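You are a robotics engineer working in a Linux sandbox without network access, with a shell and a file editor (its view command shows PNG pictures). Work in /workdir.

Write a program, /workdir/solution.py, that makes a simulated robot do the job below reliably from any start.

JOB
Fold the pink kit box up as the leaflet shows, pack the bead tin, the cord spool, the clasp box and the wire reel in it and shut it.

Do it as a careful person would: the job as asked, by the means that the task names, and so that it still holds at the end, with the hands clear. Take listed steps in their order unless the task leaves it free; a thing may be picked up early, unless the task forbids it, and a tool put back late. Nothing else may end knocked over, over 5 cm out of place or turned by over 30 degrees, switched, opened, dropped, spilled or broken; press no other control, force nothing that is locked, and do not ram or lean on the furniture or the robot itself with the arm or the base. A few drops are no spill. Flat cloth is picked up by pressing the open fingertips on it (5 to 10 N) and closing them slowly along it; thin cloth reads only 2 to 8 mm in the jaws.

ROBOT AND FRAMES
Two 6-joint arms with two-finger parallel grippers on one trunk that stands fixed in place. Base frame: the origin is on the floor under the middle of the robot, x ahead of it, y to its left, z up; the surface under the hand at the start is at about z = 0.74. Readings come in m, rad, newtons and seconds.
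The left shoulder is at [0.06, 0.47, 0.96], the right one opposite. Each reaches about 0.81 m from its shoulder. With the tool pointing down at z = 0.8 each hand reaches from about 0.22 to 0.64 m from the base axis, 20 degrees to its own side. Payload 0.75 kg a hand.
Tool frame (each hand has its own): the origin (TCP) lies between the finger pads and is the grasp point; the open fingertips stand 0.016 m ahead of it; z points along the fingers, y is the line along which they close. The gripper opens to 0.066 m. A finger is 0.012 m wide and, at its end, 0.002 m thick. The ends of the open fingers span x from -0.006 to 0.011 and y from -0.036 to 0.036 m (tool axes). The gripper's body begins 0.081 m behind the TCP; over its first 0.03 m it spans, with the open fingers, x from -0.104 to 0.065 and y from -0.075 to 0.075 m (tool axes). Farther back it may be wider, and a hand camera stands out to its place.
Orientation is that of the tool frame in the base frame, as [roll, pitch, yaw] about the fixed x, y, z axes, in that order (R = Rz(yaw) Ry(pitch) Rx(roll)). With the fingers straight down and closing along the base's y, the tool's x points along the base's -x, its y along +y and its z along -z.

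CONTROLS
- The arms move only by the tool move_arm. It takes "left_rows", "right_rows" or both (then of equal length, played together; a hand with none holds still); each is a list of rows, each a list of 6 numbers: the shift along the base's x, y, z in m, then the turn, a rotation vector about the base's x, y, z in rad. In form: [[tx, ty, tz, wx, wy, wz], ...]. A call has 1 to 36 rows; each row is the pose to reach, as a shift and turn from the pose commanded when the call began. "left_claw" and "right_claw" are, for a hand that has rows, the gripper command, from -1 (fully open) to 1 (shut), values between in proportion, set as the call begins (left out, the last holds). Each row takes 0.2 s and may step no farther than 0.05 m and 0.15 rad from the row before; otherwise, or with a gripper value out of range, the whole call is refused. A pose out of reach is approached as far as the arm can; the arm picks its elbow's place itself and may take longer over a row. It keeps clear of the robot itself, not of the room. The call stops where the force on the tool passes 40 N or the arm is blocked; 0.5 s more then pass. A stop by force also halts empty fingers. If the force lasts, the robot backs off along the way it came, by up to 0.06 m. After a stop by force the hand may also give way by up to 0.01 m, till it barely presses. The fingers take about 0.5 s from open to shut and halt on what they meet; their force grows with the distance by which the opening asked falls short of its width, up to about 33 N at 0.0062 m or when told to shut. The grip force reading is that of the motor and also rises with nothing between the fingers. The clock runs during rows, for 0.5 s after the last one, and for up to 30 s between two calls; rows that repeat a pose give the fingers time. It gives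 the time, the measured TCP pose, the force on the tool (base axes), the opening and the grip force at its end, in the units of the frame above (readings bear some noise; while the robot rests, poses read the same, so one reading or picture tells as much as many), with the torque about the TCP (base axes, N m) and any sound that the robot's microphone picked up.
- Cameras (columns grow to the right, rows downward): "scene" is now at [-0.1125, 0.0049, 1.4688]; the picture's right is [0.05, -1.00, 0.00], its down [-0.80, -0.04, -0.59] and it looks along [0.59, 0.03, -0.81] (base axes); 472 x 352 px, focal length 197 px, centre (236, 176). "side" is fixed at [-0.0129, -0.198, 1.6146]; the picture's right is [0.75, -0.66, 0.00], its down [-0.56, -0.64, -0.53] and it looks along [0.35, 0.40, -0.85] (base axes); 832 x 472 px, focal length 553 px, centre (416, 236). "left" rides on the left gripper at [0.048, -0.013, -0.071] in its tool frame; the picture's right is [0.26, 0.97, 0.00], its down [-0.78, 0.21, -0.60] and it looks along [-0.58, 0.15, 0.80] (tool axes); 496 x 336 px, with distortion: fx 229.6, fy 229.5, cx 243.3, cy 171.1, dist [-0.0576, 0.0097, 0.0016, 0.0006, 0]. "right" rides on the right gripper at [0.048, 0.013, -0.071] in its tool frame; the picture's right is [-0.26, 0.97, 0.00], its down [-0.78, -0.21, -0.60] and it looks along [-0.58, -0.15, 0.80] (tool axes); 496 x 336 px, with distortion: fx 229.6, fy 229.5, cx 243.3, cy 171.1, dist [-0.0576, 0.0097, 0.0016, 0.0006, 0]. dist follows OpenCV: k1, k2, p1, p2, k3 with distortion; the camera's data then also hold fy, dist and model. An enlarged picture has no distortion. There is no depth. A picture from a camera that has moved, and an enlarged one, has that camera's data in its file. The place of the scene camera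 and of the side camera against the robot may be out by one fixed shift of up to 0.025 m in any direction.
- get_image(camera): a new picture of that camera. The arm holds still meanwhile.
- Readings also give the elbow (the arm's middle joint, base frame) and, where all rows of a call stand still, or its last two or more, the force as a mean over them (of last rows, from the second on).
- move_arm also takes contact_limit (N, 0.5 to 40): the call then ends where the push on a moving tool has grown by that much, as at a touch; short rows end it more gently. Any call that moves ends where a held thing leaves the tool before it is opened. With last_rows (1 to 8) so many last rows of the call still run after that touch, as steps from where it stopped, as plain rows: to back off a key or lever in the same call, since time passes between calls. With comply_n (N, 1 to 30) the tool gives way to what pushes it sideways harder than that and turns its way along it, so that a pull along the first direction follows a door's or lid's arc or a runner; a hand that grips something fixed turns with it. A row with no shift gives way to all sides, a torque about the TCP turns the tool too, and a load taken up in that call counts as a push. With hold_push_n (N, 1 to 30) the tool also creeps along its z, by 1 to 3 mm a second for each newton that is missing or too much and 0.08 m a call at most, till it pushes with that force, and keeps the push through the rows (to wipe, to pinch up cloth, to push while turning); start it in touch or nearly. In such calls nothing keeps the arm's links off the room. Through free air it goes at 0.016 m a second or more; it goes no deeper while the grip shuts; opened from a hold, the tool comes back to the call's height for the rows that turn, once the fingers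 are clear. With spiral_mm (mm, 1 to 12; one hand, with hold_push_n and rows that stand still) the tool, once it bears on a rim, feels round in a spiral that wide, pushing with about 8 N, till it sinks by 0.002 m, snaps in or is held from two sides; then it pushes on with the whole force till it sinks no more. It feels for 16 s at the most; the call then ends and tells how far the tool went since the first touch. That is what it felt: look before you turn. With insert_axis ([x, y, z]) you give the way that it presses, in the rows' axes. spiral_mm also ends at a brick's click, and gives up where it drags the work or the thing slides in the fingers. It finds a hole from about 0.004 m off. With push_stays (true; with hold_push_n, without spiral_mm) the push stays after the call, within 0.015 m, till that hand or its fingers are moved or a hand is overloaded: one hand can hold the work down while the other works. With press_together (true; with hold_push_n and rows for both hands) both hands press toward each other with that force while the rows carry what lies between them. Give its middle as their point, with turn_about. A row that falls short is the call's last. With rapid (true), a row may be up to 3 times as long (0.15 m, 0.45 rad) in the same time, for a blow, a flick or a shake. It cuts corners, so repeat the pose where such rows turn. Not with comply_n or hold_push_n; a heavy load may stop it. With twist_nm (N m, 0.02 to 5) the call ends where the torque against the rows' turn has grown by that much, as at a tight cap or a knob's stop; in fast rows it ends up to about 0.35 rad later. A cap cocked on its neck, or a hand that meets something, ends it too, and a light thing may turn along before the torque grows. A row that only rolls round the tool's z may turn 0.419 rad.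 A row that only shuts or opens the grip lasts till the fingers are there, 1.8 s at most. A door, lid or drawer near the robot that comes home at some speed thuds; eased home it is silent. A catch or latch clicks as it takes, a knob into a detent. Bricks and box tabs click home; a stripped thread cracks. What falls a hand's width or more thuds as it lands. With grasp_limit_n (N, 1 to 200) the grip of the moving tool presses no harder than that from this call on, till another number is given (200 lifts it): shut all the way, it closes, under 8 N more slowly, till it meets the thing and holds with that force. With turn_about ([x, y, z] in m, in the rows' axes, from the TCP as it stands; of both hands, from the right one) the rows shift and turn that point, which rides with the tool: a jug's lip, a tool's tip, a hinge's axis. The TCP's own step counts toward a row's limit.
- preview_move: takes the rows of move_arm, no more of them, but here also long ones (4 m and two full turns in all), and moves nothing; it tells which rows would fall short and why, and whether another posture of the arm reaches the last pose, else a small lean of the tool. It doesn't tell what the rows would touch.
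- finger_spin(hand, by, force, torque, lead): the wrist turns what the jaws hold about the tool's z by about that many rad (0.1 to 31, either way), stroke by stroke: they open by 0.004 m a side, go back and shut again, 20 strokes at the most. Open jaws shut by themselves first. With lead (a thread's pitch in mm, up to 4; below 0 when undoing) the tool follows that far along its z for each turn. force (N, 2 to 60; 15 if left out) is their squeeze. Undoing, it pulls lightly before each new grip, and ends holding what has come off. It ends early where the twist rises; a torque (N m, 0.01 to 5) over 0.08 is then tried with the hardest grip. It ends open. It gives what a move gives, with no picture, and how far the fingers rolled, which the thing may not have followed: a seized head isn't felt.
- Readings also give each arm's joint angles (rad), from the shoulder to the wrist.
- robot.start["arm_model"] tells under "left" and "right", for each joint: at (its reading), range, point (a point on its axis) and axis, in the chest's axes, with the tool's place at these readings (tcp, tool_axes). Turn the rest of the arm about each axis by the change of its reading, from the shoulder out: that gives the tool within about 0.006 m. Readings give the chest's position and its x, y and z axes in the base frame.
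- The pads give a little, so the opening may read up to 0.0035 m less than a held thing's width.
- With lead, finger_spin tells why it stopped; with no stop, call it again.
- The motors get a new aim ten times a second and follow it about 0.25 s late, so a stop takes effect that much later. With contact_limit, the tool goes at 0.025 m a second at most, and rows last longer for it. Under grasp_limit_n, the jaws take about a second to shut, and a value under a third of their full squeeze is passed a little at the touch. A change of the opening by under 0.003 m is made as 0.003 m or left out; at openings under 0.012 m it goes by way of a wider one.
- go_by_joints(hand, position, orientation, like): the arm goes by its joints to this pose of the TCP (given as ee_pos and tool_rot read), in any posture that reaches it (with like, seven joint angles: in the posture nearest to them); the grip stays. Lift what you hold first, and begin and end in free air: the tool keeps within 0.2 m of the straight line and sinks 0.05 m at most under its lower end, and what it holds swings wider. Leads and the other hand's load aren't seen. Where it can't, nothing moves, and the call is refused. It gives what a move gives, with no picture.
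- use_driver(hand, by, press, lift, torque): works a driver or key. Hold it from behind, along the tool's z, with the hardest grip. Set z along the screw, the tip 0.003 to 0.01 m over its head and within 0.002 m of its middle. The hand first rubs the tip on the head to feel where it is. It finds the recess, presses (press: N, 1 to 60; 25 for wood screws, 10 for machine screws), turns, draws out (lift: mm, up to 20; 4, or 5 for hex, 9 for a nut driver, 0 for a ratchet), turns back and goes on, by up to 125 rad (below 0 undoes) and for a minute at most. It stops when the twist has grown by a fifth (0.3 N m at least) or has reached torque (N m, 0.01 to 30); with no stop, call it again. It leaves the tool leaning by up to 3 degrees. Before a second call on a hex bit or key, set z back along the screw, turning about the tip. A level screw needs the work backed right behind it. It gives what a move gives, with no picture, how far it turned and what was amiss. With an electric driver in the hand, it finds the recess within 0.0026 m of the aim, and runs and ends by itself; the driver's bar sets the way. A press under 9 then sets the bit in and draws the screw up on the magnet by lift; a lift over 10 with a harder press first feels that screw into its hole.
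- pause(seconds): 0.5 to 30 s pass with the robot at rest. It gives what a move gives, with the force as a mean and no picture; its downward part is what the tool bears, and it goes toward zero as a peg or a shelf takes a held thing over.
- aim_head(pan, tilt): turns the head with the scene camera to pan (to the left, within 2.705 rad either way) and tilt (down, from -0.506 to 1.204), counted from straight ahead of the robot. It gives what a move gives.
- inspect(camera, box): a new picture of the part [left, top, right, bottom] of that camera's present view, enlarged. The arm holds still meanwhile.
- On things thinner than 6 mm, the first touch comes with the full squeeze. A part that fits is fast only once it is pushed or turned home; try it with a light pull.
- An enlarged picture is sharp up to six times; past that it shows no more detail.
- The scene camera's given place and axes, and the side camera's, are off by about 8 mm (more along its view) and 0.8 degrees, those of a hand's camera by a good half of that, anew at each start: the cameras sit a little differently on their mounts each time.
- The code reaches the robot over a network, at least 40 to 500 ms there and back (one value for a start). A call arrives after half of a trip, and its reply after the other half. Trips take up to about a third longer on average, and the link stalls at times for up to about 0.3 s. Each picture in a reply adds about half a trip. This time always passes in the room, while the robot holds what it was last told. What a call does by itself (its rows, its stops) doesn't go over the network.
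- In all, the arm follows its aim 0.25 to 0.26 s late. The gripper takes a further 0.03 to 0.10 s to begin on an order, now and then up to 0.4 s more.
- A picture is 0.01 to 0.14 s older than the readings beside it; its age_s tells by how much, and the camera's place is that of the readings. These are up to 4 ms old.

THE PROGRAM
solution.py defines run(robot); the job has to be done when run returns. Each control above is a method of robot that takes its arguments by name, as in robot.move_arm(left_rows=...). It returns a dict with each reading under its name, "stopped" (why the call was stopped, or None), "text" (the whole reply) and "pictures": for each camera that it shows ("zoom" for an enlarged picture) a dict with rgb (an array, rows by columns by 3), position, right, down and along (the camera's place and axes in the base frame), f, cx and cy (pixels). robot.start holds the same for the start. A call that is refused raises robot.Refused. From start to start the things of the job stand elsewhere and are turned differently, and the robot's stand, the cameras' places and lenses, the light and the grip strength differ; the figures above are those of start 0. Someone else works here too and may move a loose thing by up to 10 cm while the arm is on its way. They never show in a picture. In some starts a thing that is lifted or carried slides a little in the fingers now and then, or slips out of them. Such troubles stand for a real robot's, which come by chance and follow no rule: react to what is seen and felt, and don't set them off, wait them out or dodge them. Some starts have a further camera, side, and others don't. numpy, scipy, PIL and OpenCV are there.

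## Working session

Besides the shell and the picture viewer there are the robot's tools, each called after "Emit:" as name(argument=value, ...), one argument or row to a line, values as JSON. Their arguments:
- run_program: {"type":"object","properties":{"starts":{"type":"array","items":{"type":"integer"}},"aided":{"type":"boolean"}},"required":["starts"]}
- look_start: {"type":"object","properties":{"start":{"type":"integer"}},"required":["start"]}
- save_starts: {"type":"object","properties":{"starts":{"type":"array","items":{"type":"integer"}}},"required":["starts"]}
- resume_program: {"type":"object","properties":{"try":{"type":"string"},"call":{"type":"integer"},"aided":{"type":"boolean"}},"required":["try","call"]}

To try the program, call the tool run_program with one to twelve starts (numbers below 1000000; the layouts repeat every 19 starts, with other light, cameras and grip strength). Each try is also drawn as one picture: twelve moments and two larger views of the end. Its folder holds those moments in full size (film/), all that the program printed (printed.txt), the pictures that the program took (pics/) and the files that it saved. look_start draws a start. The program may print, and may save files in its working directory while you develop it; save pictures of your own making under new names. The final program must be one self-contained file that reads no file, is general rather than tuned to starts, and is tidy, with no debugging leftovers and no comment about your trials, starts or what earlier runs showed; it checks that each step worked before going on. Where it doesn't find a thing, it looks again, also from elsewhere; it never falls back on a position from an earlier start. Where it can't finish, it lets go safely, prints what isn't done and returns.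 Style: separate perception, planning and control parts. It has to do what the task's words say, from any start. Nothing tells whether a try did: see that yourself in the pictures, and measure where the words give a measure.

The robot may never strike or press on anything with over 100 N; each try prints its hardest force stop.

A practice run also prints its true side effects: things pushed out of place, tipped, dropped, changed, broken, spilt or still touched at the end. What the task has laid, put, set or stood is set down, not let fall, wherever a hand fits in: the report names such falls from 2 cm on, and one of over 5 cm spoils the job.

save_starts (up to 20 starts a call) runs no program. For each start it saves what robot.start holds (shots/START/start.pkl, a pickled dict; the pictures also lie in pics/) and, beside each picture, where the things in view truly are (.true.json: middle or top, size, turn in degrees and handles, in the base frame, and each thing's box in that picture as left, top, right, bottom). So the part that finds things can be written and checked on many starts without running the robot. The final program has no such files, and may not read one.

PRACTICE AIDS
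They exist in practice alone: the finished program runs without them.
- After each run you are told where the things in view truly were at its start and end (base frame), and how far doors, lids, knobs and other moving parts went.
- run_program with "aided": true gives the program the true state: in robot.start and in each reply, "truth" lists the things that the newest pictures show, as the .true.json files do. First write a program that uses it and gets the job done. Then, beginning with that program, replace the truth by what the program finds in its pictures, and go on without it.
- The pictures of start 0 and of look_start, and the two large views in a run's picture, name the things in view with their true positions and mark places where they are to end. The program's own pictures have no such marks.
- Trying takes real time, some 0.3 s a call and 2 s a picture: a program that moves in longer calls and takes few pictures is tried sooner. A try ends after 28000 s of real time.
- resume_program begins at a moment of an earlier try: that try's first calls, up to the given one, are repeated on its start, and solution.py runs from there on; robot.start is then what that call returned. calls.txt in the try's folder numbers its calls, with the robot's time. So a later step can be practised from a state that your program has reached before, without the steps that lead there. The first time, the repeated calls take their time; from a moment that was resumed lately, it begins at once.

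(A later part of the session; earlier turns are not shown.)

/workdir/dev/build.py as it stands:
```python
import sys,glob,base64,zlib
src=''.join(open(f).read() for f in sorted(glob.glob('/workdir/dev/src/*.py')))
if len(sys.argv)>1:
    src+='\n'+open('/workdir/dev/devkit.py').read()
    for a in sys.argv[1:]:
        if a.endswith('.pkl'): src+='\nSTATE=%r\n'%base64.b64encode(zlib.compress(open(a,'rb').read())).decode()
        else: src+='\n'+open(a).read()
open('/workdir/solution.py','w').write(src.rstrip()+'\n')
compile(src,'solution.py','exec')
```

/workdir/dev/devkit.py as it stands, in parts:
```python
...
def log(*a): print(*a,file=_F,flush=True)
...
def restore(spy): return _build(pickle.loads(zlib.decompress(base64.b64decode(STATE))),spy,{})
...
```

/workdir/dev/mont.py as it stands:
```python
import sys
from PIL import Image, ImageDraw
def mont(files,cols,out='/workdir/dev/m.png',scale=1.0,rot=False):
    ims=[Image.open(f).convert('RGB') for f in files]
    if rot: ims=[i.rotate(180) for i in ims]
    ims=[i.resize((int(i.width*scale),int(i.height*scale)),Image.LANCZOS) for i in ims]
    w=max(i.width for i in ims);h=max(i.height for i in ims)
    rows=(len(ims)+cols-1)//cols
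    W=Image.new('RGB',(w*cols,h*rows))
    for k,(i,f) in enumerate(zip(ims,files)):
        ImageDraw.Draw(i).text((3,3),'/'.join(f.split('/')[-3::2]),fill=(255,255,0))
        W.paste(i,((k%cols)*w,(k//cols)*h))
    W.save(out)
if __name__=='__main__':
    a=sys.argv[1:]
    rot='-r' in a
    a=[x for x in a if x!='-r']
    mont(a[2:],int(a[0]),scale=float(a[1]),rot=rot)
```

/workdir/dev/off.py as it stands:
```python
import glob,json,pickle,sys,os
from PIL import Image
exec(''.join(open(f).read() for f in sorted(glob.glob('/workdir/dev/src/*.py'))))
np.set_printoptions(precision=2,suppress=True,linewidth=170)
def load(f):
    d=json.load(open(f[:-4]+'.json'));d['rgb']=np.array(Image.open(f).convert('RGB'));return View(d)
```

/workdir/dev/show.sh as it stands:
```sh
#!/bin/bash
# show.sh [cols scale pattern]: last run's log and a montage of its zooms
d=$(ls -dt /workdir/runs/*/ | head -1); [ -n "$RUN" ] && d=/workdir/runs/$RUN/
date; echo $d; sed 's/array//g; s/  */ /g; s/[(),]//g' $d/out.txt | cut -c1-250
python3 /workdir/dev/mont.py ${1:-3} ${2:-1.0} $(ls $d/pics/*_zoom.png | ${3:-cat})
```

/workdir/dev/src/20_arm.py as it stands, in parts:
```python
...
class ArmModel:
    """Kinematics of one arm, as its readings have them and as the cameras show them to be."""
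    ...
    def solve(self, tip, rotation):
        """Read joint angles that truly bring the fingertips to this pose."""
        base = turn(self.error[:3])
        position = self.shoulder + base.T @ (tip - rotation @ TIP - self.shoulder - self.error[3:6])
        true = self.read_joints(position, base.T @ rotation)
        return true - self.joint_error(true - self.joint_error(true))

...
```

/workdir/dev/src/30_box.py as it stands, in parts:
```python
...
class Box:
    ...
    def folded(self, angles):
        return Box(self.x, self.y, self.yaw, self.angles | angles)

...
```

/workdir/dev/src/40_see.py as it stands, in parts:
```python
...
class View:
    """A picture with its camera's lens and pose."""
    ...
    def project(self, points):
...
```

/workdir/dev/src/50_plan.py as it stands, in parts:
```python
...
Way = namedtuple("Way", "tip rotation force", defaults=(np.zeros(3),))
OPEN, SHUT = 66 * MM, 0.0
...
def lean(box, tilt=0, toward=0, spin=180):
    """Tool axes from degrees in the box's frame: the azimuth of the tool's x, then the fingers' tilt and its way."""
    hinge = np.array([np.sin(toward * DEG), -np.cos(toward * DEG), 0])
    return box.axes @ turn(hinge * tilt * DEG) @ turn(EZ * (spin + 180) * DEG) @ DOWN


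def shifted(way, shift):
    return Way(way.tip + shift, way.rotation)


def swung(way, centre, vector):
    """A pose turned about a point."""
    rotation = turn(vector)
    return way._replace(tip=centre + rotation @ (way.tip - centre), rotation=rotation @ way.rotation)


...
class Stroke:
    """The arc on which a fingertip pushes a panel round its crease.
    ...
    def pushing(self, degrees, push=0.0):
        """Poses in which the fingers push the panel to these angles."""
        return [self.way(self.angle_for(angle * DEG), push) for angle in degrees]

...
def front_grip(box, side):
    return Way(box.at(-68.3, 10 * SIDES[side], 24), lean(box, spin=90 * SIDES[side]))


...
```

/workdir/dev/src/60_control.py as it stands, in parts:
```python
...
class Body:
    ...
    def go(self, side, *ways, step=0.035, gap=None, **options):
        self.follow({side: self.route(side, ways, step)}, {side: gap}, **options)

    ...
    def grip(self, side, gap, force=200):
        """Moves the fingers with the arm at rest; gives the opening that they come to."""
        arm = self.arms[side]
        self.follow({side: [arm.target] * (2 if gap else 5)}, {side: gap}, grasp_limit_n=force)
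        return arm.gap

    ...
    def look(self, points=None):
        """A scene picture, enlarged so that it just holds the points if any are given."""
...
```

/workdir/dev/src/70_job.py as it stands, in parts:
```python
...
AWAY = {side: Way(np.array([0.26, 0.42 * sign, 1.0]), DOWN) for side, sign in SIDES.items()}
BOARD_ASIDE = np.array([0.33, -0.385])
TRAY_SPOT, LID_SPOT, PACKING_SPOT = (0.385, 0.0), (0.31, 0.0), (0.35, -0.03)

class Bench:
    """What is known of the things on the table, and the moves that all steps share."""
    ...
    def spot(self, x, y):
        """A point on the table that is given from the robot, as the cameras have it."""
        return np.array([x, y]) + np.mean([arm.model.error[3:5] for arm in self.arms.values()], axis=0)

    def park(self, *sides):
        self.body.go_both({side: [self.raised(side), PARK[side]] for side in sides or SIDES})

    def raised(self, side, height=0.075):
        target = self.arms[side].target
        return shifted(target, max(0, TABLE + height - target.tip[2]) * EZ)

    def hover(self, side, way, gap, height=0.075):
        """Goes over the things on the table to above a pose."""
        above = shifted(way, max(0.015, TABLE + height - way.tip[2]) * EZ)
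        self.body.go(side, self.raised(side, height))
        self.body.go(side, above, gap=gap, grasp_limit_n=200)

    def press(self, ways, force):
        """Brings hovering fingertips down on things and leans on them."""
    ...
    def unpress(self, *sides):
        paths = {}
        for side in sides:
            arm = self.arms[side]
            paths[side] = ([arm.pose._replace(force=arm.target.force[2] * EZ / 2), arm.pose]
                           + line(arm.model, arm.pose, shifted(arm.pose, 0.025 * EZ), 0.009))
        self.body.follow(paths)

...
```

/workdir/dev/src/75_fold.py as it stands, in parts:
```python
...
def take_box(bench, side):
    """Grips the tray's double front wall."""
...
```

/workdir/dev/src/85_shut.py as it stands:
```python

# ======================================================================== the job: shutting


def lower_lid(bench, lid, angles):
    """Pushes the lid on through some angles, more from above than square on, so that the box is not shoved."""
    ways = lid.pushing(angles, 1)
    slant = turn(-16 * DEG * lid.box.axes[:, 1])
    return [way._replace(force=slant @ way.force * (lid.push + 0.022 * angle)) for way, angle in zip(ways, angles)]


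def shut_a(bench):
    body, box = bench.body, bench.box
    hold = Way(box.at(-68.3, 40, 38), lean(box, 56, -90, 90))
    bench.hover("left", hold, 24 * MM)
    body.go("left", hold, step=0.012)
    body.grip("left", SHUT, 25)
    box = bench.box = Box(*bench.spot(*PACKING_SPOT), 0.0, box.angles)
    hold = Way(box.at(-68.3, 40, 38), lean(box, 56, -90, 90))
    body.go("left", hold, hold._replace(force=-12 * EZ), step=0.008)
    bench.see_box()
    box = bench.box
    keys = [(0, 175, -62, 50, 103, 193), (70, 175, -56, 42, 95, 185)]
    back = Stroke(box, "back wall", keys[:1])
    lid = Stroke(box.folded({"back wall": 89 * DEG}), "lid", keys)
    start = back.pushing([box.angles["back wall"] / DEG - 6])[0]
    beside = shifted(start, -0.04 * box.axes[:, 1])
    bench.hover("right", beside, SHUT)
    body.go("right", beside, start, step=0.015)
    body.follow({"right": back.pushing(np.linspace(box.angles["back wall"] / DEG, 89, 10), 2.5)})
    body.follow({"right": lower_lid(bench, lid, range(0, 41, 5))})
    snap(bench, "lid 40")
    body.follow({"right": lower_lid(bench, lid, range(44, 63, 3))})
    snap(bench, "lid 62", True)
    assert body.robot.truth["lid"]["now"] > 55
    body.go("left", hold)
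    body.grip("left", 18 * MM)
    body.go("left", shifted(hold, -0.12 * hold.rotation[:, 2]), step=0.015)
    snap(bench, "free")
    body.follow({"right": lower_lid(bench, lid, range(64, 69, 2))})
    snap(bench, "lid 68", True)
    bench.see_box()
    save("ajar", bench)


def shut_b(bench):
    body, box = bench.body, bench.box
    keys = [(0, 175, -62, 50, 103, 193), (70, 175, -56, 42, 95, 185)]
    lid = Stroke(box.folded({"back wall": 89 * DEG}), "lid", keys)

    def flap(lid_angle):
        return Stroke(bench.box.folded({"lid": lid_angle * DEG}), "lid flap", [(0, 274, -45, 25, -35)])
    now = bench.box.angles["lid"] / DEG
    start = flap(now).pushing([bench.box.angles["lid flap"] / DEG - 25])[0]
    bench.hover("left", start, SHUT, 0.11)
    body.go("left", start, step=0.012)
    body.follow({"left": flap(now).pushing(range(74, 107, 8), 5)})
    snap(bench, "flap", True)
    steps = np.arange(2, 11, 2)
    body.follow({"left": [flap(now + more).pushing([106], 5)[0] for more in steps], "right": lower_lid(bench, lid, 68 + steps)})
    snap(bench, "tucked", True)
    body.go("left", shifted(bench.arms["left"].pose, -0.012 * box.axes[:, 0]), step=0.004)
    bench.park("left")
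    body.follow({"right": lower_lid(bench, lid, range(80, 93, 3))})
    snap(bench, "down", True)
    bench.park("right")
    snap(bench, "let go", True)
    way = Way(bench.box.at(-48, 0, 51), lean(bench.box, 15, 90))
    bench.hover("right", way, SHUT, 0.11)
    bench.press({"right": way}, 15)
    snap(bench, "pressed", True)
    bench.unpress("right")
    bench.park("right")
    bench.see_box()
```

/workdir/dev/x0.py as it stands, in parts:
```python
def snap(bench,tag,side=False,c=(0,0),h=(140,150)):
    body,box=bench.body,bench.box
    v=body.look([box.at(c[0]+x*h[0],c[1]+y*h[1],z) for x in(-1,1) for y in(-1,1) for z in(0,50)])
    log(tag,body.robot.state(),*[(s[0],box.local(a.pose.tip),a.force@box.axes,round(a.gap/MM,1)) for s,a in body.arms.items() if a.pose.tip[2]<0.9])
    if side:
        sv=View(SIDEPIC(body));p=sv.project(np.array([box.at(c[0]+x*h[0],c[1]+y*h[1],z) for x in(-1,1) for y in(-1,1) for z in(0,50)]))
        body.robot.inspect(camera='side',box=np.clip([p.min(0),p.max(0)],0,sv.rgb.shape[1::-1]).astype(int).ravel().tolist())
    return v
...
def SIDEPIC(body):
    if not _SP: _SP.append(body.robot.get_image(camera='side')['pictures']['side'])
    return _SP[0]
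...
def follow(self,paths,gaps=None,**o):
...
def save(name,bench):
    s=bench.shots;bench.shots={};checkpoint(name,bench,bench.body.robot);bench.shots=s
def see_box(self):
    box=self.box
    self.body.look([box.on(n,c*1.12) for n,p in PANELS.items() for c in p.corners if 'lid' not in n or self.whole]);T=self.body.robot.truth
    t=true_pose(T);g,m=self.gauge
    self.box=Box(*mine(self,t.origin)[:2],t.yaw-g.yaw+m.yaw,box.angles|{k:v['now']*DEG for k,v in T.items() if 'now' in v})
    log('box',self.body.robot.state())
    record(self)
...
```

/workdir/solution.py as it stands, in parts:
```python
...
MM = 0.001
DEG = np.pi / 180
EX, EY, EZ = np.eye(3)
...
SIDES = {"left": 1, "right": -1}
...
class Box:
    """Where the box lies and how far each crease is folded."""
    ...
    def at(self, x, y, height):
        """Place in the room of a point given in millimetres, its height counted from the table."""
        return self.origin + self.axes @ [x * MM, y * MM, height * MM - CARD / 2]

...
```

View /workdir/dev/m.png

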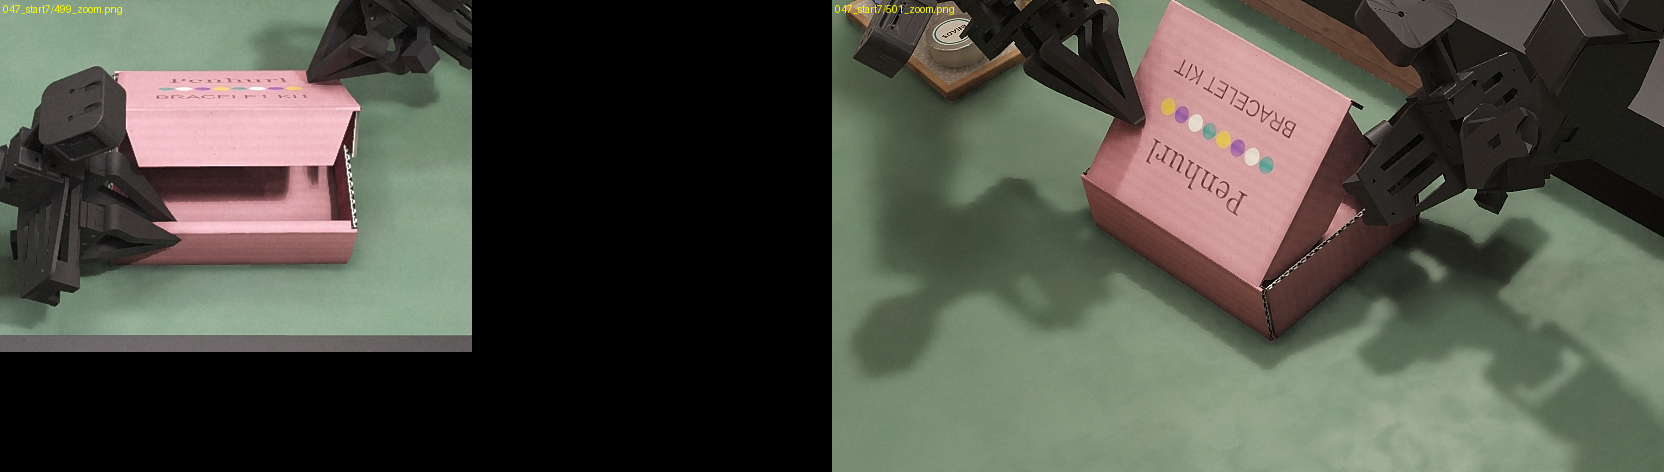

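```bash
cd /workdir; cat > dev/x.py <<'E'
def main(robot):
    bench=restore(robot);Bench.whole=True
    body,box=bench.body,bench.box
    sv=View(SIDEPIC(body));p=sv.project(np.array([box.at(50+x*35,84+y*15,z) for x in(-1,1) for y in(-1,1) for z in(30,70)]))
    r=body.robot.inspect(camera='side',box=np.clip([p.min(0),p.max(0)],0,sv.rgb.shape[1::-1]).astype(int).ravel().tolist())
    for t in r['truth']: log(t)
    robot.get_image(camera='left');robot.get_image(camera='right')
    body.look([box.at(20+x*45,-84+y*25,z) for x in(-1,1) for y in(-1,1) for z in(30,70)])
    for t in robot.truth.values(): log(t)
E
python3 dev/build.py dev/x0.py dev/x.py runs/047_start7/ck_back.pkl
```

```text
(no output)
```

Emit:
resume_program(
  try="047_start7",
  call=441,
  aided=true,
)

```text
start 7: the program ran to its end; ended at 845 s after 5 calls; force stops 0; side effects: kit board was pushed out of place; kit box front is still touched; kit box inner is still touched; kit box lid is still touched; kit box left dust is still touched; picture: runs/048_start7/film.png
truly, at the start (base frame, m): pink kit box middle [0.348, 0.189, 0.741], turned -125.0 degrees; bead tin middle [0.381, -0.132, 0.759], turned -5.0 degrees; pink kit box inside top [0.349, 0.188, 0.743], turned -125.0 degrees; cord spool middle [0.302, -0.125, 0.759], turned -5.0 degrees; clasp box middle [0.294, -0.204, 0.759], turned -5.0 degrees; wire reel middle [0.374, -0.212, 0.758], turned -5.0 degrees; pink kit box right side middle [0.284, 0.099, 0.741], turned to 0.0 degrees (shut 90.0, open 0.0); pink kit box right back ear middle [0.361, 0.044, 0.741], turned to 0.0 degrees (shut 90.0, open 0.0); pink kit box back wall middle [0.425, 0.134, 0.741], turned to -0.0 degrees (shut 90.0, open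 0.0); goods board middle [0.338, -0.168, 0.745], turned -5.0 degrees; pink kit box right front ear middle [0.204, 0.155, 0.741], turned to -0.0 degrees (shut 90.0, open 0.0); pink kit box front wall middle [0.27, 0.244, 0.741], turned to -0.0 degrees (shut 90.0, open 0.0); pink kit box right lid wing middle [0.443, -0.002, 0.741], turned to 0.0 degrees (shut 90.0, open 0.0); pink kit box wall top middle [0.248, 0.259, 0.741], turned to -0.0 degrees (shut 90.0, open 0.0); pink kit box lid middle [0.499, 0.081, 0.741], turned to 0.0 degrees (shut 90.0, open 0.0); pink kit box left side middle [0.411, 0.278, 0.741], turned to 0.0 degrees (shut 90.0, open 0.0)
truly, at the end (base frame, m): pink kit box middle [0.349, -0.031, 0.741], turned -89.0 degrees; bead tin middle [0.367, -0.331, 0.759], turned -5.0 degrees; pink kit box inside top [0.351, -0.031, 0.743], turned -89.0 degrees; cord spool middle [0.287, -0.324, 0.759], turned -5.0 degrees; clasp box middle [0.28, -0.404, 0.759], turned -5.0 degrees; wire reel middle [0.36, -0.41, 0.758], turned -5.0 degrees; pink kit box left front ear middle [0.28, 0.026, 0.766], turned to 89.6 degrees (shut 90.0, open 0.0); pink kit box right lid wing middle [0.357, -0.113, 0.821], turned to 90.0 degrees (shut 90.0, open 0.0); pink kit box wall top middle [0.28, -0.032, 0.789], turned to 80.4 degrees (shut 90.0, open 0.0); pink kit box inner wall middle [0.284, -0.032, 0.766], turned to 100.0 degrees (shut 90.0, open 0.0); pink kit box front wall middle [0.277, -0.032, 0.765], turned to 89.7 degrees (shut 90.0, open 0.0); pink kit box lid middle [0.37, -0.031, 0.832], turned to 48.2 degrees (shut 90.0, open 0.0); pink kit box left side middle [0.348, 0.056, 0.765], turned to 88.8 degrees (shut 90.0, open 0.0); pink kit box right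 back ear middle [0.417, -0.091, 0.765], turned to 91.1 degrees (shut 90.0, open 0.0); pink kit box left lid wing middle [0.355, 0.052, 0.821], turned to 85.6 degrees (shut 90.0, open 0.0); pink kit box right side middle [0.35, -0.118, 0.765], turned to 88.8 degrees (shut 90.0, open 0.0)
truly, parts that move: pink kit box right side turns from 90 (shut) to 0 (open) degrees: 0 at the start, 0 to 88.9 on the way, 88.8 at the end; pink kit box right back ear turns from 90 (shut) to 0 (open) degrees: 0 at the start, 0 to 91.4 on the way, 91.1 at the end; pink kit box back wall turns from 90 (shut) to 0 (open) degrees: -0 at the start, -1.1 to 88.6 on the way, 86.6 at the end; pink kit box right front ear turns from 90 (shut) to 0 (open) degrees: -0 at the start, -0 to -0 on the way, -0 at the end; pink kit box front wall turns from 90 (shut) to 0 (open) degrees: -0 at the start, -0 to 90 on the way, 89.7 at the end; pink kit box right lid wing turns from 90 (shut) to 0 (open) degrees: 0 at the start, 0 to 153.1 on the way, 90 at the end; pink kit box wall top turns from 90 (shut) to 0 (open) degrees: -0 at the start, -0 to 81 on the way, 80.4 at the end; pink kit box lid turns from 90 (shut) to 0 (open) degrees: 0 at the start, -0.2 to 48.2 on the way, 48.2 at the end
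```

```bash
cd /workdir; cut -c1-420 runs/048_start7/out.txt; ls runs/048_start7/pics; python3 dev/mont.py 2 0.9 $(ls runs/048_start7/pics/*.png | tail -n 4)
```

```text
{'name': 'pink kit box', 'centre': [0.349, -0.031, 0.741], 'size': [0.173, 0.143, 0.003], 'yaw': -89.0, 'tilt': 0, 'foot_top_z': [0.74, 0.743]}
{'name': 'bead tin', 'centre': [0.367, -0.331, 0.759], 'size': [0.044, 0.044, 0.018], 'yaw': -5.0, 'tilt': 0, 'foot_top_z': [0.75, 0.768]}
{'name': 'pink kit box inside', 'top': [0.351, -0.031, 0.743], 'size': [0.146, 0.106], 'yaw': -89.0}
{'name': 'cord spool', 'centre': [0.287, -0.324, 0.759], 'size': [0.04, 0.04, 0.018], 'yaw': -5.0, 'tilt': 0, 'foot_top_z': [0.75, 0.768]}
{'name': 'clasp box', 'centre': [0.28, -0.404, 0.759], 'size': [0.046, 0.034, 0.018], 'yaw': -5.0, 'tilt': 0, 'foot_top_z': [0.75, 0.768]}
{'name': 'wire reel', 'centre': [0.36, -0.41, 0.758], 'size': [0.044, 0.044, 0.017], 'yaw': -5.0, 'tilt': 0, 'foot_top_z': [0.75, 0.767]}
{'name': 'pink kit box left front ear', 'centre': [0.28, 0.026, 0.766], 'handles': [[0.28, 0.003, 0.757]], 'moves': 'turns', 'axis': [0.0, 0.02, 1.0], 'pivot': [0.28, 0.055, 0.766], 'now': 89.6, 'shut_open': [90.0, 0.0]}
{'name': 'pink kit box right lid wing', 'centre': [0.357, -0.113, 0.821], 'handles': [[0.34, -0.113, 0.818]], 'moves': 'turns', 'axis': [0.75, 0.01, -0.66], 'pivot': [0.371, -0.113, 0.833], 'now': 90.0, 'shut_open': [90.0, 0.0]}
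{'name': 'pink kit box wall top', 'centre': [0.281, -0.032, 0.789], 'moves': 'turns', 'axis': [-0.01, 1.0, 0.0], 'pivot': [0.277, -0.032, 0.789], 'now': 80.4, 'shut_open': [90.0, 0.0]}
{'name': 'pink kit box inner wall', 'centre': [0.284, -0.032, 0.766], 'handles': [[0.284, -0.032, 0.751]], 'moves': 'turns', 'axis': [-0.01, 1.0, 0.0], 'pivot': [0.284, -0.032, 0.79], 'now': 100.0, 'shut_open': [90.0, 0.0]}
{'name': 'pink kit box front wall', 'centre': [0.277, -0.032, 0.765], 'moves': 'turns', 'axis': [-0.01, 1.0, 0.0], 'pivot': [0.277, -0.032, 0.741], 'now': 89.7, 'shut_open': [90.0, 0.0]}
{'name': 'pink kit box lid', 'centre': [0.37, -0.031, 0.833], 'moves': 'turns', 'axis': [0.01, -1.0, 0.0], 'pivot': [0.42, -0.031, 0.788], 'now': 48.1, 'shut_open': [90.0, 0.0]}
{'name': 'pink kit box left side', 'centre': [0.348, 0.056, 0.765], 'moves': 'turns', 'axis': [1.0, 0.01, 0.0], 'pivot': [0.348, 0.055, 0.741], 'now': 88.8, 'shut_open': [90.0, 0.0]}
{'name': 'pink kit box right back ear', 'centre': [0.417, -0.091, 0.765], 'handles': [[0.417, -0.071, 0.762]], 'moves': 'turns', 'axis': [0.0, -0.02, 1.0], 'pivot': [0.418, -0.118, 0.766], 'now': 91.1, 'shut_open': [90.0, 0.0]}
{'name': 'pink kit box left lid wing', 'centre': [0.355, 0.052, 0.821], 'handles': [[0.338, 0.053, 0.818]], 'moves': 'turns', 'axis': [-0.75, -0.01, 0.66], 'pivot': [0.369, 0.051, 0.833], 'now': 85.6, 'shut_open': [90.0, 0.0]}
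{'name': 'pink kit box right side', 'centre': [0.35, -0.118, 0.765], 'moves': 'turns', 'axis': [-1.0, -0.01, 0.0], 'pivot': [0.35, -0.118, 0.741], 'now': 88.8, 'shut_open': [90.0, 0.0]}
{'name': 'pink kit box', 'centre': [0.349, -0.031, 0.741], 'size': [0.173, 0.143, 0.003], 'yaw': -89.0, 'tilt': 0, 'foot_top_z': [0.74, 0.743]}
{'name': 'bead tin', 'centre': [0.367, -0.331, 0.759], 'size': [0.044, 0.044, 0.018], 'yaw': -5.0, 'tilt': 0, 'foot_top_z': [0.75, 0.768]}
{'name': 'pink kit box inside', 'top': [0.351, -0.031, 0.743], 'size': [0.146, 0.106], 'yaw': -89.0}
{'name': 'cord spool', 'centre': [0.287, -0.324, 0.759], 'size': [0.04, 0.04, 0.018], 'yaw': -5.0, 'tilt': 0, 'foot_top_z': [0.75, 0.768]}
{'name': 'clasp box', 'centre': [0.28, -0.404, 0.759], 'size': [0.046, 0.034, 0.018], 'yaw': -5.0, 'tilt': 0, 'foot_top_z': [0.75, 0.768]}
{'name': 'wire reel', 'centre': [0.36, -0.41, 0.758], 'size': [0.044, 0.044, 0.017], 'yaw': -5.0, 'tilt': 0, 'foot_top_z': [0.75, 0.767]}
{'name': 'pink kit box left front ear', 'centre': [0.28, 0.026, 0.766], 'handles': [[0.28, 0.003, 0.757]], 'moves': 'turns', 'axis': [0.0, 0.02, 1.0], 'pivot': [0.28, 0.055, 0.766], 'now': 89.6, 'shut_open': [90.0, 0.0]}
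{'name': 'pink kit box right lid wing', 'centre': [0.357, -0.113, 0.821], 'handles': [[0.34, -0.113, 0.818]], 'moves': 'turns', 'axis': [0.75, 0.01, -0.66], 'pivot': [0.371, -0.113, 0.833], 'now': 90.0, 'shut_open': [90.0, 0.0]}
{'name': 'pink kit box wall top', 'centre': [0.28, -0.032, 0.789], 'moves': 'turns', 'axis': [-0.01, 1.0, 0.0], 'pivot': [0.277, -0.032, 0.789], 'now': 80.4, 'shut_open': [90.0, 0.0]}
{'name': 'pink kit box inner wall', 'centre': [0.284, -0.032, 0.766], 'handles': [[0.284, -0.032, 0.751]], 'moves': 'turns', 'axis': [-0.01, 1.0, 0.0], 'pivot': [0.284, -0.032, 0.79], 'now': 100.0, 'shut_open': [90.0, 0.0]}
{'name': 'pink kit box front wall', 'centre': [0.277, -0.032, 0.765], 'moves': 'turns', 'axis': [-0.01, 1.0, 0.0], 'pivot': [0.277, -0.032, 0.741], 'now': 89.7, 'shut_open': [90.0, 0.0]}
{'name': 'pink kit box lid', 'centre': [0.37, -0.031, 0.832], 'moves': 'turns', 'axis': [0.01, -1.0, 0.0], 'pivot': [0.42, -0.031, 0.788], 'now': 48.2, 'shut_open': [90.0, 0.0]}
{'name': 'pink kit box left side', 'centre': [0.348, 0.056, 0.765], 'moves': 'turns', 'axis': [1.0, 0.01, 0.0], 'pivot': [0.348, 0.055, 0.741], 'now': 88.8, 'shut_open': [90.0, 0.0]}
{'name': 'pink kit box right back ear', 'centre': [0.417, -0.091, 0.765], 'handles': [[0.417, -0.071, 0.762]], 'moves': 'turns', 'axis': [0.0, -0.02, 1.0], 'pivot': [0.418, -0.118, 0.766], 'now': 91.1, 'shut_open': [90.0, 0.0]}
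{'name': 'pink kit box left lid wing', 'centre': [0.355, 0.052, 0.821], 'handles': [[0.338, 0.053, 0.818]], 'moves': 'turns', 'axis': [-0.75, -0.01, 0.66], 'pivot': [0.369, 0.051, 0.833], 'now': 85.6, 'shut_open': [90.0, 0.0]}
{'name': 'pink kit box right side', 'centre': [0.35, -0.118, 0.765], 'moves': 'turns', 'axis': [-1.0, -0.01, 0.0], 'pivot': [0.35, -0.118, 0.741], 'now': 88.8, 'shut_open': [90.0, 0.0]}
500_zoom.json
500_zoom.png
501_side.json
501_side.png
502_zoom.json
502_zoom.png
503_left.json
503_left.png
504_right.json
504_right.png
505_zoom.json
505_zoom.png
```

View /workdir/dev/m.png

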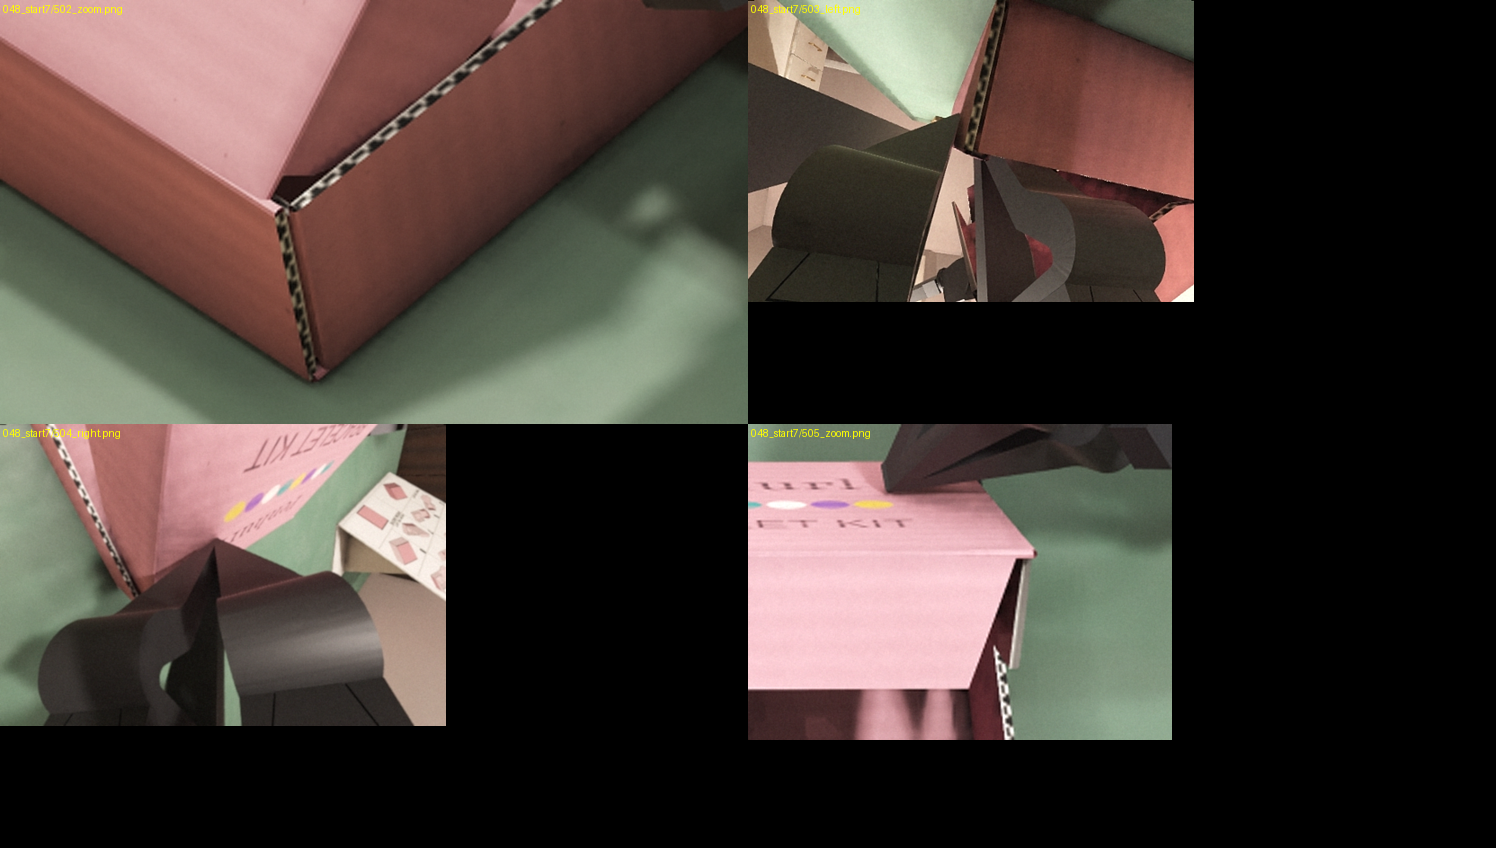

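```bash
cd /workdir
python3 - <<'E'
p='dev/src/85_shut.py';s=open(p).read()
a=s.index('    body.follow({"right": lower_lid(bench, lid, range(0, 41, 5))})');b=s.index('    snap(bench, "lid 68", True)')
s=s[:a]+'''    body.follow({"right": lower_lid(bench, lid, range(0, 37, 4))})
    snap(bench, "lid 36")
    body.go("left", hold)
    body.grip("left", 17 * MM)
    snap(bench, "open")
    body.go("left", shifted(hold, -0.12 * hold.rotation[:, 2]), step=0.015)
    snap(bench, "free")
    body.follow({"right": lower_lid(bench, lid, range(40, 69, 4))})
'''+s[b:]
s=s.replace('''    save("ajar", bench)''','''    save("ajar", bench)
    assert body.robot.truth["lid"]["now"] > 60''')
open(p,'w').write(s)
open('dev/x.py','w').write('''def main(robot):
    bench=restore(robot);Bench.whole=True
    bench.see_box()
    shut_a(bench)
    shut_b(bench)
''')
E
python3 dev/build.py dev/x0.py dev/x.py runs/047_start7/ck_back.pkl
```

```text
(no output)
```

Emit:
resume_program(
  try="047_start7",
  call=427,
  aided=true,
)

```text
start 7: the program ran to its end; ended at 851 s after 23 calls; force stops 0; side effects: kit board was pushed out of place; picture: runs/049_start7/film.png
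truly, at the start (base frame, m): pink kit box middle [0.348, 0.189, 0.741], turned -125.0 degrees; bead tin middle [0.381, -0.132, 0.759], turned -5.0 degrees; pink kit box inside top [0.349, 0.188, 0.743], turned -125.0 degrees; cord spool middle [0.302, -0.125, 0.759], turned -5.0 degrees; clasp box middle [0.294, -0.204, 0.759], turned -5.0 degrees; wire reel middle [0.374, -0.212, 0.758], turned -5.0 degrees; pink kit box right side middle [0.284, 0.099, 0.741], turned to 0.0 degrees (shut 90.0, open 0.0); pink kit box right back ear middle [0.361, 0.044, 0.741], turned to 0.0 degrees (shut 90.0, open 0.0); pink kit box back wall middle [0.425, 0.134, 0.741], turned to -0.0 degrees (shut 90.0, open 0.0); goods board middle [0.338, -0.168, 0.745], turned -5.0 degrees; pink kit box right front ear middle [0.204, 0.155, 0.741], turned to -0.0 degrees (shut 90.0, open 0.0); pink kit box front wall middle [0.27, 0.244, 0.741], turned to -0.0 degrees (shut 90.0, open 0.0); pink kit box right lid wing middle [0.443, -0.002, 0.741], turned to 0.0 degrees (shut 90.0, open 0.0); pink kit box wall top middle [0.248, 0.259, 0.741], turned to -0.0 degrees (shut 90.0, open 0.0); pink kit box lid middle [0.499, 0.081, 0.741], turned to 0.0 degrees (shut 90.0, open 0.0); pink kit box left side middle [0.411, 0.278, 0.741], turned to 0.0 degrees (shut 90.0, open 0.0)
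truly, at the end (base frame, m): pink kit box middle [0.332, 0.03, 0.741], turned -106.0 degrees; bead tin middle [0.367, -0.331, 0.759], turned -5.0 degrees; pink kit box inside top [0.334, 0.03, 0.743], turned -106.0 degrees; cord spool middle [0.287, -0.324, 0.759], turned -5.0 degrees; clasp box middle [0.28, -0.404, 0.759], turned -5.0 degrees; wire reel middle [0.36, -0.41, 0.758], turned -5.0 degrees; pink kit box right lid wing middle [0.432, -0.085, 0.842], turned to 87.9 degrees (shut 90.0, open 0.0); pink kit box right back ear middle [0.381, -0.047, 0.765], turned to 90.9 degrees (shut 90.0, open 0.0); pink kit box left front ear middle [0.283, 0.105, 0.766], turned to 89.6 degrees (shut 90.0, open 0.0); pink kit box right side middle [0.308, -0.053, 0.765], turned to 88.8 degrees (shut 90.0, open 0.0); pink kit box wall top middle [0.267, 0.049, 0.789], turned to 79.9 degrees (shut 90.0, open 0.0); pink kit box inner wall middle [0.27, 0.048, 0.767], turned to 99.1 degrees (shut 90.0, open 0.0); pink kit box left side middle [0.357, 0.114, 0.765], turned to 88.8 degrees (shut 90.0, open 0.0); pink kit box front wall middle [0.263, 0.05, 0.765], turned to 89.5 degrees (shut 90.0, open 0.0); pink kit box back wall middle [0.418, 0.005, 0.758], turned to 43.6 degrees (shut 90.0, open 0.0); pink kit box lid middle [0.468, -0.009, 0.83], turned to 14.1 degrees (shut 90.0, open 0.0)
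truly, parts that move: pink kit box right side turns from 90 (shut) to 0 (open) degrees: 0 at the start, 0 to 88.9 on the way, 88.8 at the end; pink kit box right back ear turns from 90 (shut) to 0 (open) degrees: 0 at the start, 0 to 91.4 on the way, 90.9 at the end; pink kit box back wall turns from 90 (shut) to 0 (open) degrees: -0 at the start, -1.1 to 89.8 on the way, 43.6 at the end; pink kit box right front ear turns from 90 (shut) to 0 (open) degrees: -0 at the start, -0 to -0 on the way, -0 at the end; pink kit box front wall turns from 90 (shut) to 0 (open) degrees: -0 at the start, -0 to 89.9 on the way, 89.5 at the end; pink kit box right lid wing turns from 90 (shut) to 0 (open) degrees: 0 at the start, 0 to 150.1 on the way, 87.9 at the end; pink kit box wall top turns from 90 (shut) to 0 (open) degrees: -0 at the start, -0 to 81.2 on the way, 79.9 at the end; pink kit box lid turns from 90 (shut) to 0 (open) degrees: 0 at the start, -0.1 to 37 on the way, 14.1 at the end
EXC
```

```bash
cd /workdir; dev/show.sh 5 0.42 "tail -n 15"
```

```text
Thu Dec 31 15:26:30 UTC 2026
/workdir/runs/049_start7/
box [428 t0] fw=90 iw=99 lfe=90 llw=90 ls=89 rbe=91 rlw=88 rs=89 wt=80 [0.35 -0.025 0.741] 1.0 tilt 0
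box [434 t829] bw=42 fw=90 iw=100 lbe=85 lfe=90 ls=89 rbe=91 rs=89 wt=80 [0.348 -0.026 0.741] 0.0 tilt 0
lid 36 [440 t841] fw=90 iw=100 lfe=90 llw=90 ls=89 l=37 rbe=91 rlw=88 rs=89 wt=80 [0.348 -0.025 0.742] 1.0 tilt 0 'l' [-67.3 39.5 37.9] [-1.9 -1.4 11.6] 8.6 'r' [ 42.4 -57.8 97.6] [ 6.4 3.3 -0.6] 0.0
open [443 t844] bw=88 fw=90 iw=99 lfe=90 ls=89 l=23 lf=94 rbe=91 rlw=88 wt=80 [0.335 -0.042 0.742] -15.0 tilt 0 'l' [-65.6 39.1 38.8] [-1.8 0.3 0.2] 17.3 'r' [ 40.4 -56.7 97.1] [ 6.5 2.4 -1.8] 0.0
free [445 t846] fw=90 iw=99 lfe=90 ls=89 l=14 lf=94 rbe=91 rlw=88 rs=89 wt=80 [0.332 0.03 0.741] -16.0 tilt 0 'l' [-64.  139.8 105. ] [ 3.2 -2.9 -4.3] 16.6 'r' [ 37.9 -55.4 97. ] [ 3.9 2.8 -0.7] 0.0
lid 68 [447 t849] bw=44 fw=90 iw=99 lfe=90 ls=89 l=14 rbe=91 rlw=88 rs=89 wt=80 [0.332 0.03 0.741] -16.0 tilt 0 'l' [-64.6 140.4 105. ] [ 2.8 -1.8 -2.6] 16.6 'r' [ 19.  -56.5 70.3] [ 2.1 1.2 -0.2] 0.0
box [450 t849] bw=44 fw=90 iw=99 lfe=90 ls=89 l=14 rbe=91 rlw=88 rs=89 wt=80 [0.332 0.03 0.741] -16.0 tilt 0
CHECKPOINT ajar call 450
Traceback most recent call last:
 File "solution.py" line 1280 in run
 try: mainSpyrobot
 ~~~~^^^^^^^^^^^^
 File "solution.py" line 1378 in main
 shut_abench
 ~~~~~~^^^^^^^
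 File "solution.py" line 1205 in shut_a
 assert body.robot.truth["lid"]["now"] > 60
 ^^^^^^^^^^^^^^^^^^^^^^^^^^^^^^^^^^^
AssertionError
```

```bash
cd /workdir
python3 - <<'E'
p='dev/src/85_shut.py';s=open(p).read()
a=s.index('    snap(bench, "lid 36")');b=s.index('    snap(bench, "lid 68", True)')
s=s[:a]+'''    body.go("left", hold)
    cage = swung(shifted(hold, -0.006 * hold.rotation[:, 2] + 0.003 * box.axes[:, 0]), box.at(-68.3, 0, 44), -28 * DEG * box.axes[:, 1])
    body.go("left", cage, gap=16 * MM, grasp_limit_n=200)
    snap(bench, "cage")
    body.follow({"right": lower_lid(bench, lid, range(40, 57, 4))})
    snap(bench, "lid 56", True)
    assert body.robot.truth["lid"]["now"] > 50
    body.go("left", shifted(cage, -0.1 * cage.rotation[:, 2]), step=0.02, gap=20 * MM)
    snap(bench, "free")
    body.follow({"right": lower_lid(bench, lid, range(60, 69, 4))})
'''+s[b:]
a=s.index('    def flap(lid_angle)');b=s.index('    snap(bench, "down", True)')
s=s[:a]+'''    body.follow({"right": lower_lid(bench, lid, range(70, 80, 2))})
    snap(bench, "tucked", True)
    assert body.robot.truth["lid"]["now"] > 76
    body.follow({"right": lower_lid(bench, lid, range(80, 93, 3))})
'''+s[b:]
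open(p,'w').write(s)
p='dev/src/70_job.py';s=open(p).read()
s=s.replace("(0.35, -0.03)","(0.38, -0.03)")
open(p,'w').write(s)
E
python3 dev/build.py dev/x0.py dev/x.py runs/047_start7/ck_back.pkl
```

```text
(no output)
```

Emit:
resume_program(
  try="047_start7",
  call=427,
  aided=true,
)

```text
start 7: the program ran to its end; ended at 845 s after 14 calls; force stops 0; side effects: kit board was pushed out of place; kit box front is still touched; kit box inner is still touched; kit box lid is still touched; picture: runs/050_start7/film.png
truly, at the start (base frame, m): pink kit box middle [0.348, 0.189, 0.741], turned -125.0 degrees; bead tin middle [0.381, -0.132, 0.759], turned -5.0 degrees; pink kit box inside top [0.349, 0.188, 0.743], turned -125.0 degrees; cord spool middle [0.302, -0.125, 0.759], turned -5.0 degrees; clasp box middle [0.294, -0.204, 0.759], turned -5.0 degrees; wire reel middle [0.374, -0.212, 0.758], turned -5.0 degrees; pink kit box right side middle [0.284, 0.099, 0.741], turned to 0.0 degrees (shut 90.0, open 0.0); pink kit box right back ear middle [0.361, 0.044, 0.741], turned to 0.0 degrees (shut 90.0, open 0.0); pink kit box back wall middle [0.425, 0.134, 0.741], turned to -0.0 degrees (shut 90.0, open 0.0); goods board middle [0.338, -0.168, 0.745], turned -5.0 degrees; pink kit box right front ear middle [0.204, 0.155, 0.741], turned to -0.0 degrees (shut 90.0, open 0.0); pink kit box front wall middle [0.27, 0.244, 0.741], turned to -0.0 degrees (shut 90.0, open 0.0); pink kit box right lid wing middle [0.443, -0.002, 0.741], turned to 0.0 degrees (shut 90.0, open 0.0); pink kit box wall top middle [0.248, 0.259, 0.741], turned to -0.0 degrees (shut 90.0, open 0.0); pink kit box lid middle [0.499, 0.081, 0.741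], turned to 0.0 degrees (shut 90.0, open 0.0); pink kit box left side middle [0.411, 0.278, 0.741], turned to 0.0 degrees (shut 90.0, open 0.0)
truly, at the end (base frame, m): pink kit box middle [0.367, -0.039, 0.744], turned -104.0 degrees; bead tin middle [0.367, -0.331, 0.759], turned -5.0 degrees; pink kit box inside top [0.368, -0.039, 0.746], turned -104.0 degrees; cord spool middle [0.287, -0.324, 0.759], turned -5.0 degrees; clasp box middle [0.28, -0.404, 0.759], turned -5.0 degrees; wire reel middle [0.36, -0.41, 0.758], turned -5.0 degrees; pink kit box lid middle [0.412, -0.05, 0.855], turned to 22.8 degrees (shut 90.0, open 0.0); pink kit box wall top middle [0.298, -0.022, 0.79], turned to 80.0 degrees (shut 90.0, open 0.0); pink kit box inner wall middle [0.303, -0.023, 0.767], turned to 99.0 degrees (shut 90.0, open 0.0); pink kit box front wall middle [0.296, -0.022, 0.766], turned to 89.5 degrees (shut 90.0, open 0.0); pink kit box right lid wing middle [0.376, -0.126, 0.851], turned to 87.9 degrees (shut 90.0, open 0.0); pink kit box right back ear middle [0.417, -0.113, 0.77], turned to 91.0 degrees (shut 90.0, open 0.0); pink kit box left side middle [0.386, 0.046, 0.768], turned to 88.8 degrees (shut 90.0, open 0.0); pink kit box back wall middle [0.436, -0.056, 0.77], turned to 87.5 degrees (shut 90.0, open 0.0); pink kit box lid flap middle [0.371, -0.041, 0.908], turned to 93.6 degrees (shut 90.0, open 0.0); pink kit box right side middle [0.345, -0.123, 0.767], turned to 88.8 degrees (shut 90.0, open 0.0)
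truly, parts that move: pink kit box right side turns from 90 (shut) to 0 (open) degrees: 0 at the start, 0 to 88.8 on the way, 88.8 at the end; pink kit box right back ear turns from 90 (shut) to 0 (open) degrees: 0 at the start, 0 to 91.1 on the way, 91 at the end; pink kit box back wall turns from 90 (shut) to 0 (open) degrees: -0 at the start, -0 to 87.5 on the way, 87.5 at the end; pink kit box right front ear turns from 90 (shut) to 0 (open) degrees: -0 at the start, -0 to -0 on the way, -0 at the end; pink kit box front wall turns from 90 (shut) to 0 (open) degrees: -0 at the start, -0 to 89.9 on the way, 89.5 at the end; pink kit box right lid wing turns from 90 (shut) to 0 (open) degrees: 0 at the start, 0 to 88 on the way, 87.9 at the end; pink kit box wall top turns from 90 (shut) to 0 (open) degrees: -0 at the start, -0 to 80.5 on the way, 80 at the end; pink kit box lid turns from 90 (shut) to 0 (open) degrees: 0 at the start, 0 to 36.5 on the way, 22.8 at the end
EXC
```

```bash
cd /workdir; dev/show.sh 5 0.42 "tail -n 15"
```

```text
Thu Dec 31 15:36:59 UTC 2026
/workdir/runs/050_start7/
box [428 t0] fw=90 iw=99 lbe=85 llw=90 ls=89 rbe=91 rlw=88 rs=89 wt=80 [0.35 -0.025 0.741] 1.0 tilt 0
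box [434 t829] bw=42 fw=90 iw=100 lbe=85 llw=90 ls=89 rbe=91 rs=89 wt=80 [0.379 -0.023 0.741] 1.0 tilt 0
 !! uneasy left [-0.93 0.62 2.1 -2.57 0.65 -2.92] 4 of 5 call 441
 >> 441 left hand out of reach approached as far as the arm can: row 4 row 4: joint 6 at its end 1 is at the shoulder; short by 0.003 m and 0.157 rad
Traceback most recent call last:
 File "solution.py" line 1273 in run
 try: mainSpyrobot
 ~~~~^^^^^^^^^^^^
 File "solution.py" line 1371 in main
 shut_abench
 ~~~~~~^^^^^^^
 File "solution.py" line 1197 in shut_a
 body.go"left" cage gap=16 * MM grasp_limit_n=200
 ~~~~~~~^^^^^^^^^^^^^^^^^^^^^^^^^^^^^^^^^^^^^^^^^^^^^^
 File "solution.py" line 730 in go
 self.follow{side: self.routeside ways step} {side: gap} **options
 ~~~~~~~~~~~^^^^^^^^^^^^^^^^^^^^^^^^^^^^^^^^^^^^^^^^^^^^^^^^^^^^^^^^^^^^^^
 File "solution.py" line 1331 in follow
 _followselfpathsgaps**o
 ~~~~~~~^^^^^^^^^^^^^^^^^^^^^
 File "solution.py" line 699 in follow
 played = self.play{side: poses[:MOST_ROWS] for side poses in aims.items} options carrying
 File "solution.py" line 722 in play
 raise Failedf"a move was cut short: {why}"
<run_path>.Failed: a move was cut short: out of reach
```

```bash
cd /workdir
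python3 - <<'E'
open('dev/src/85_shut.py','w').write('''

# ======================================================================== the job: shutting


def turn_box(bench):
    """Slides the box round until its front faces the right hand and its lid the left."""
    body, start = bench.body, bench.box
    take_box(bench, "left")
    places = np.linspace([start.x, start.y, start.yaw], [*bench.spot(*SHUTTING_SPOT), 90 * DEG], 18)
    body.follow({"left": [shifted(front_grip(Box(*place), "left"), 2 * MM * EZ) for place in places]})
    bench.box = Box(*places[-1], start.angles)
    body.go("left", front_grip(bench.box, "left"))
    body.grip("left", 20 * MM)
    body.go("left", bench.raised("left", 0.21), AWAY["left"])
    bench.see_box()


def shut_a(bench):
    body, box = bench.body, bench.box
    fence = Way(box.at(-77, 0, 39), lean(box, 30, 0))
    before = shifted(fence, -0.012 * box.axes[:, 0])
    bench.hover("right", before, OPEN)
    body.go("right", before, fence, step=0.01)
    lid = Stroke(box.folded({"back wall": 89 * DEG}), "lid",
                 [(angle, x, 0, tilt, 180, 0) for angle, x, tilt in ((0, 174, 38), (45, 172, 28), (66, 163, 22), (88, 168, 18))])
    upright = lid.pushing([0])[0]
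    behind = shifted(upright, 0.135 * box.axes[:, 0])
    bench.hover("left", behind, OPEN, 0.16)
    body.go("left", behind, upright, step=0.012)
    snap(bench, "upright", True)
    body.follow({"left": lid.pushing(range(4, 69, 4), 4)})
    snap(bench, "lid 68", True)
    save("ajar", bench)
    body.follow({"left": lid.pushing(range(70, 81, 2), 6)})
    snap(bench, "tucked", True)
    assert body.robot.truth["lid"]["now"] > 77
    body.follow({"left": lid.pushing(range(82, 93, 2), 8)})
    snap(bench, "down", True)
    bench.park("left")
    snap(bench, "let go", True)
    bench.park("right")
    way = Way(bench.box.at(-48, 0, 51), lean(bench.box, 15, 180, 0))
    bench.hover("left", way, OPEN, 0.11)
    bench.press({"left": way}, 15)
    snap(bench, "pressed", True)
    bench.unpress("left")
    bench.park("left")
    bench.see_box()
''')
p='dev/src/70_job.py';s=open(p).read()
s=s.replace("TRAY_SPOT, LID_SPOT, PACKING_SPOT = (0.385, 0.0), (0.31, 0.0), (0.38, -0.03)","TRAY_SPOT, LID_SPOT, PACKING_SPOT, SHUTTING_SPOT = (0.385, 0.0), (0.31, 0.0), (0.35, -0.03), (0.34, 0.03)")
open(p,'w').write(s)
open('dev/x.py','w').write('''def main(robot):
    bench=restore(robot);Bench.whole=True
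    bench.see_box()
    turn_box(bench);save("turned",bench)
    shut_a(bench)
''')
E
python3 - <<'E'
exec(open('/workdir/dev/off.py').read())
M={s:ArmModel(s,[0.06,0.47*g,0.96]) for s,g in SIDES.items()}
box=Box(0.34,0.03,90*DEG)
print(M['left'].solve(*front_grip(box,'left')[:2]))
print(M['right'].solve(box.at(-77,0,39),lean(box,30,0)))
for X,z,t in((215,160,38),(215,103,38),(140,103,38),(78,103,38),(35,90,28),(22,52,18),(-48,51,15)): print(X,z,M['left'].solve(box.at(X,0,z),lean(box,t,180,0)))
import glob,json
for s in range(19):
    T=json.load(open(glob.glob(f'/workdir/shots/{s}/**/*scene.true.json',recursive=True)[0]))
    T=T if isinstance(T,list) else T.get('things',T)
    print(s,[(t['name'],t.get('centre') or t.get('middle'),t.get('size')) for t in T if 'leaf' in t['name'] or 'scarf' in t['name']])
E
python3 dev/build.py dev/x0.py dev/x.py runs/047_start7/ck_back.pkl
```

```text
[-1.08  1.03  0.81  0.    1.29 -1.08]
[ 0.85  0.57  1.79  0.77  0.5  -1.35]
215 160 [-0.32  0.01  2.24 -0.87  0.87  1.82]
215 103 [-0.32  0.16  2.3  -1.03  0.75  2.06]
140 103 [-0.54  0.23  2.18 -1.07  0.65  1.88]
78 103 [-0.69  0.32  2.03 -1.03  0.59  1.71]
35 90 [-0.83  0.43  1.81 -0.58  0.61  1.18]
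22 52 [-0.9   0.57  1.65 -0.3   0.69  0.88]
-48 51 [-1.    0.76  1.28 -0.18  0.89  0.67]
0 []
1 []
2 []
3 []
4 []
5 []
6 []
7 []
8 []
9 []
10 []
11 []
12 []
13 []
14 []
15 []
16 []
17 []
18 []
```

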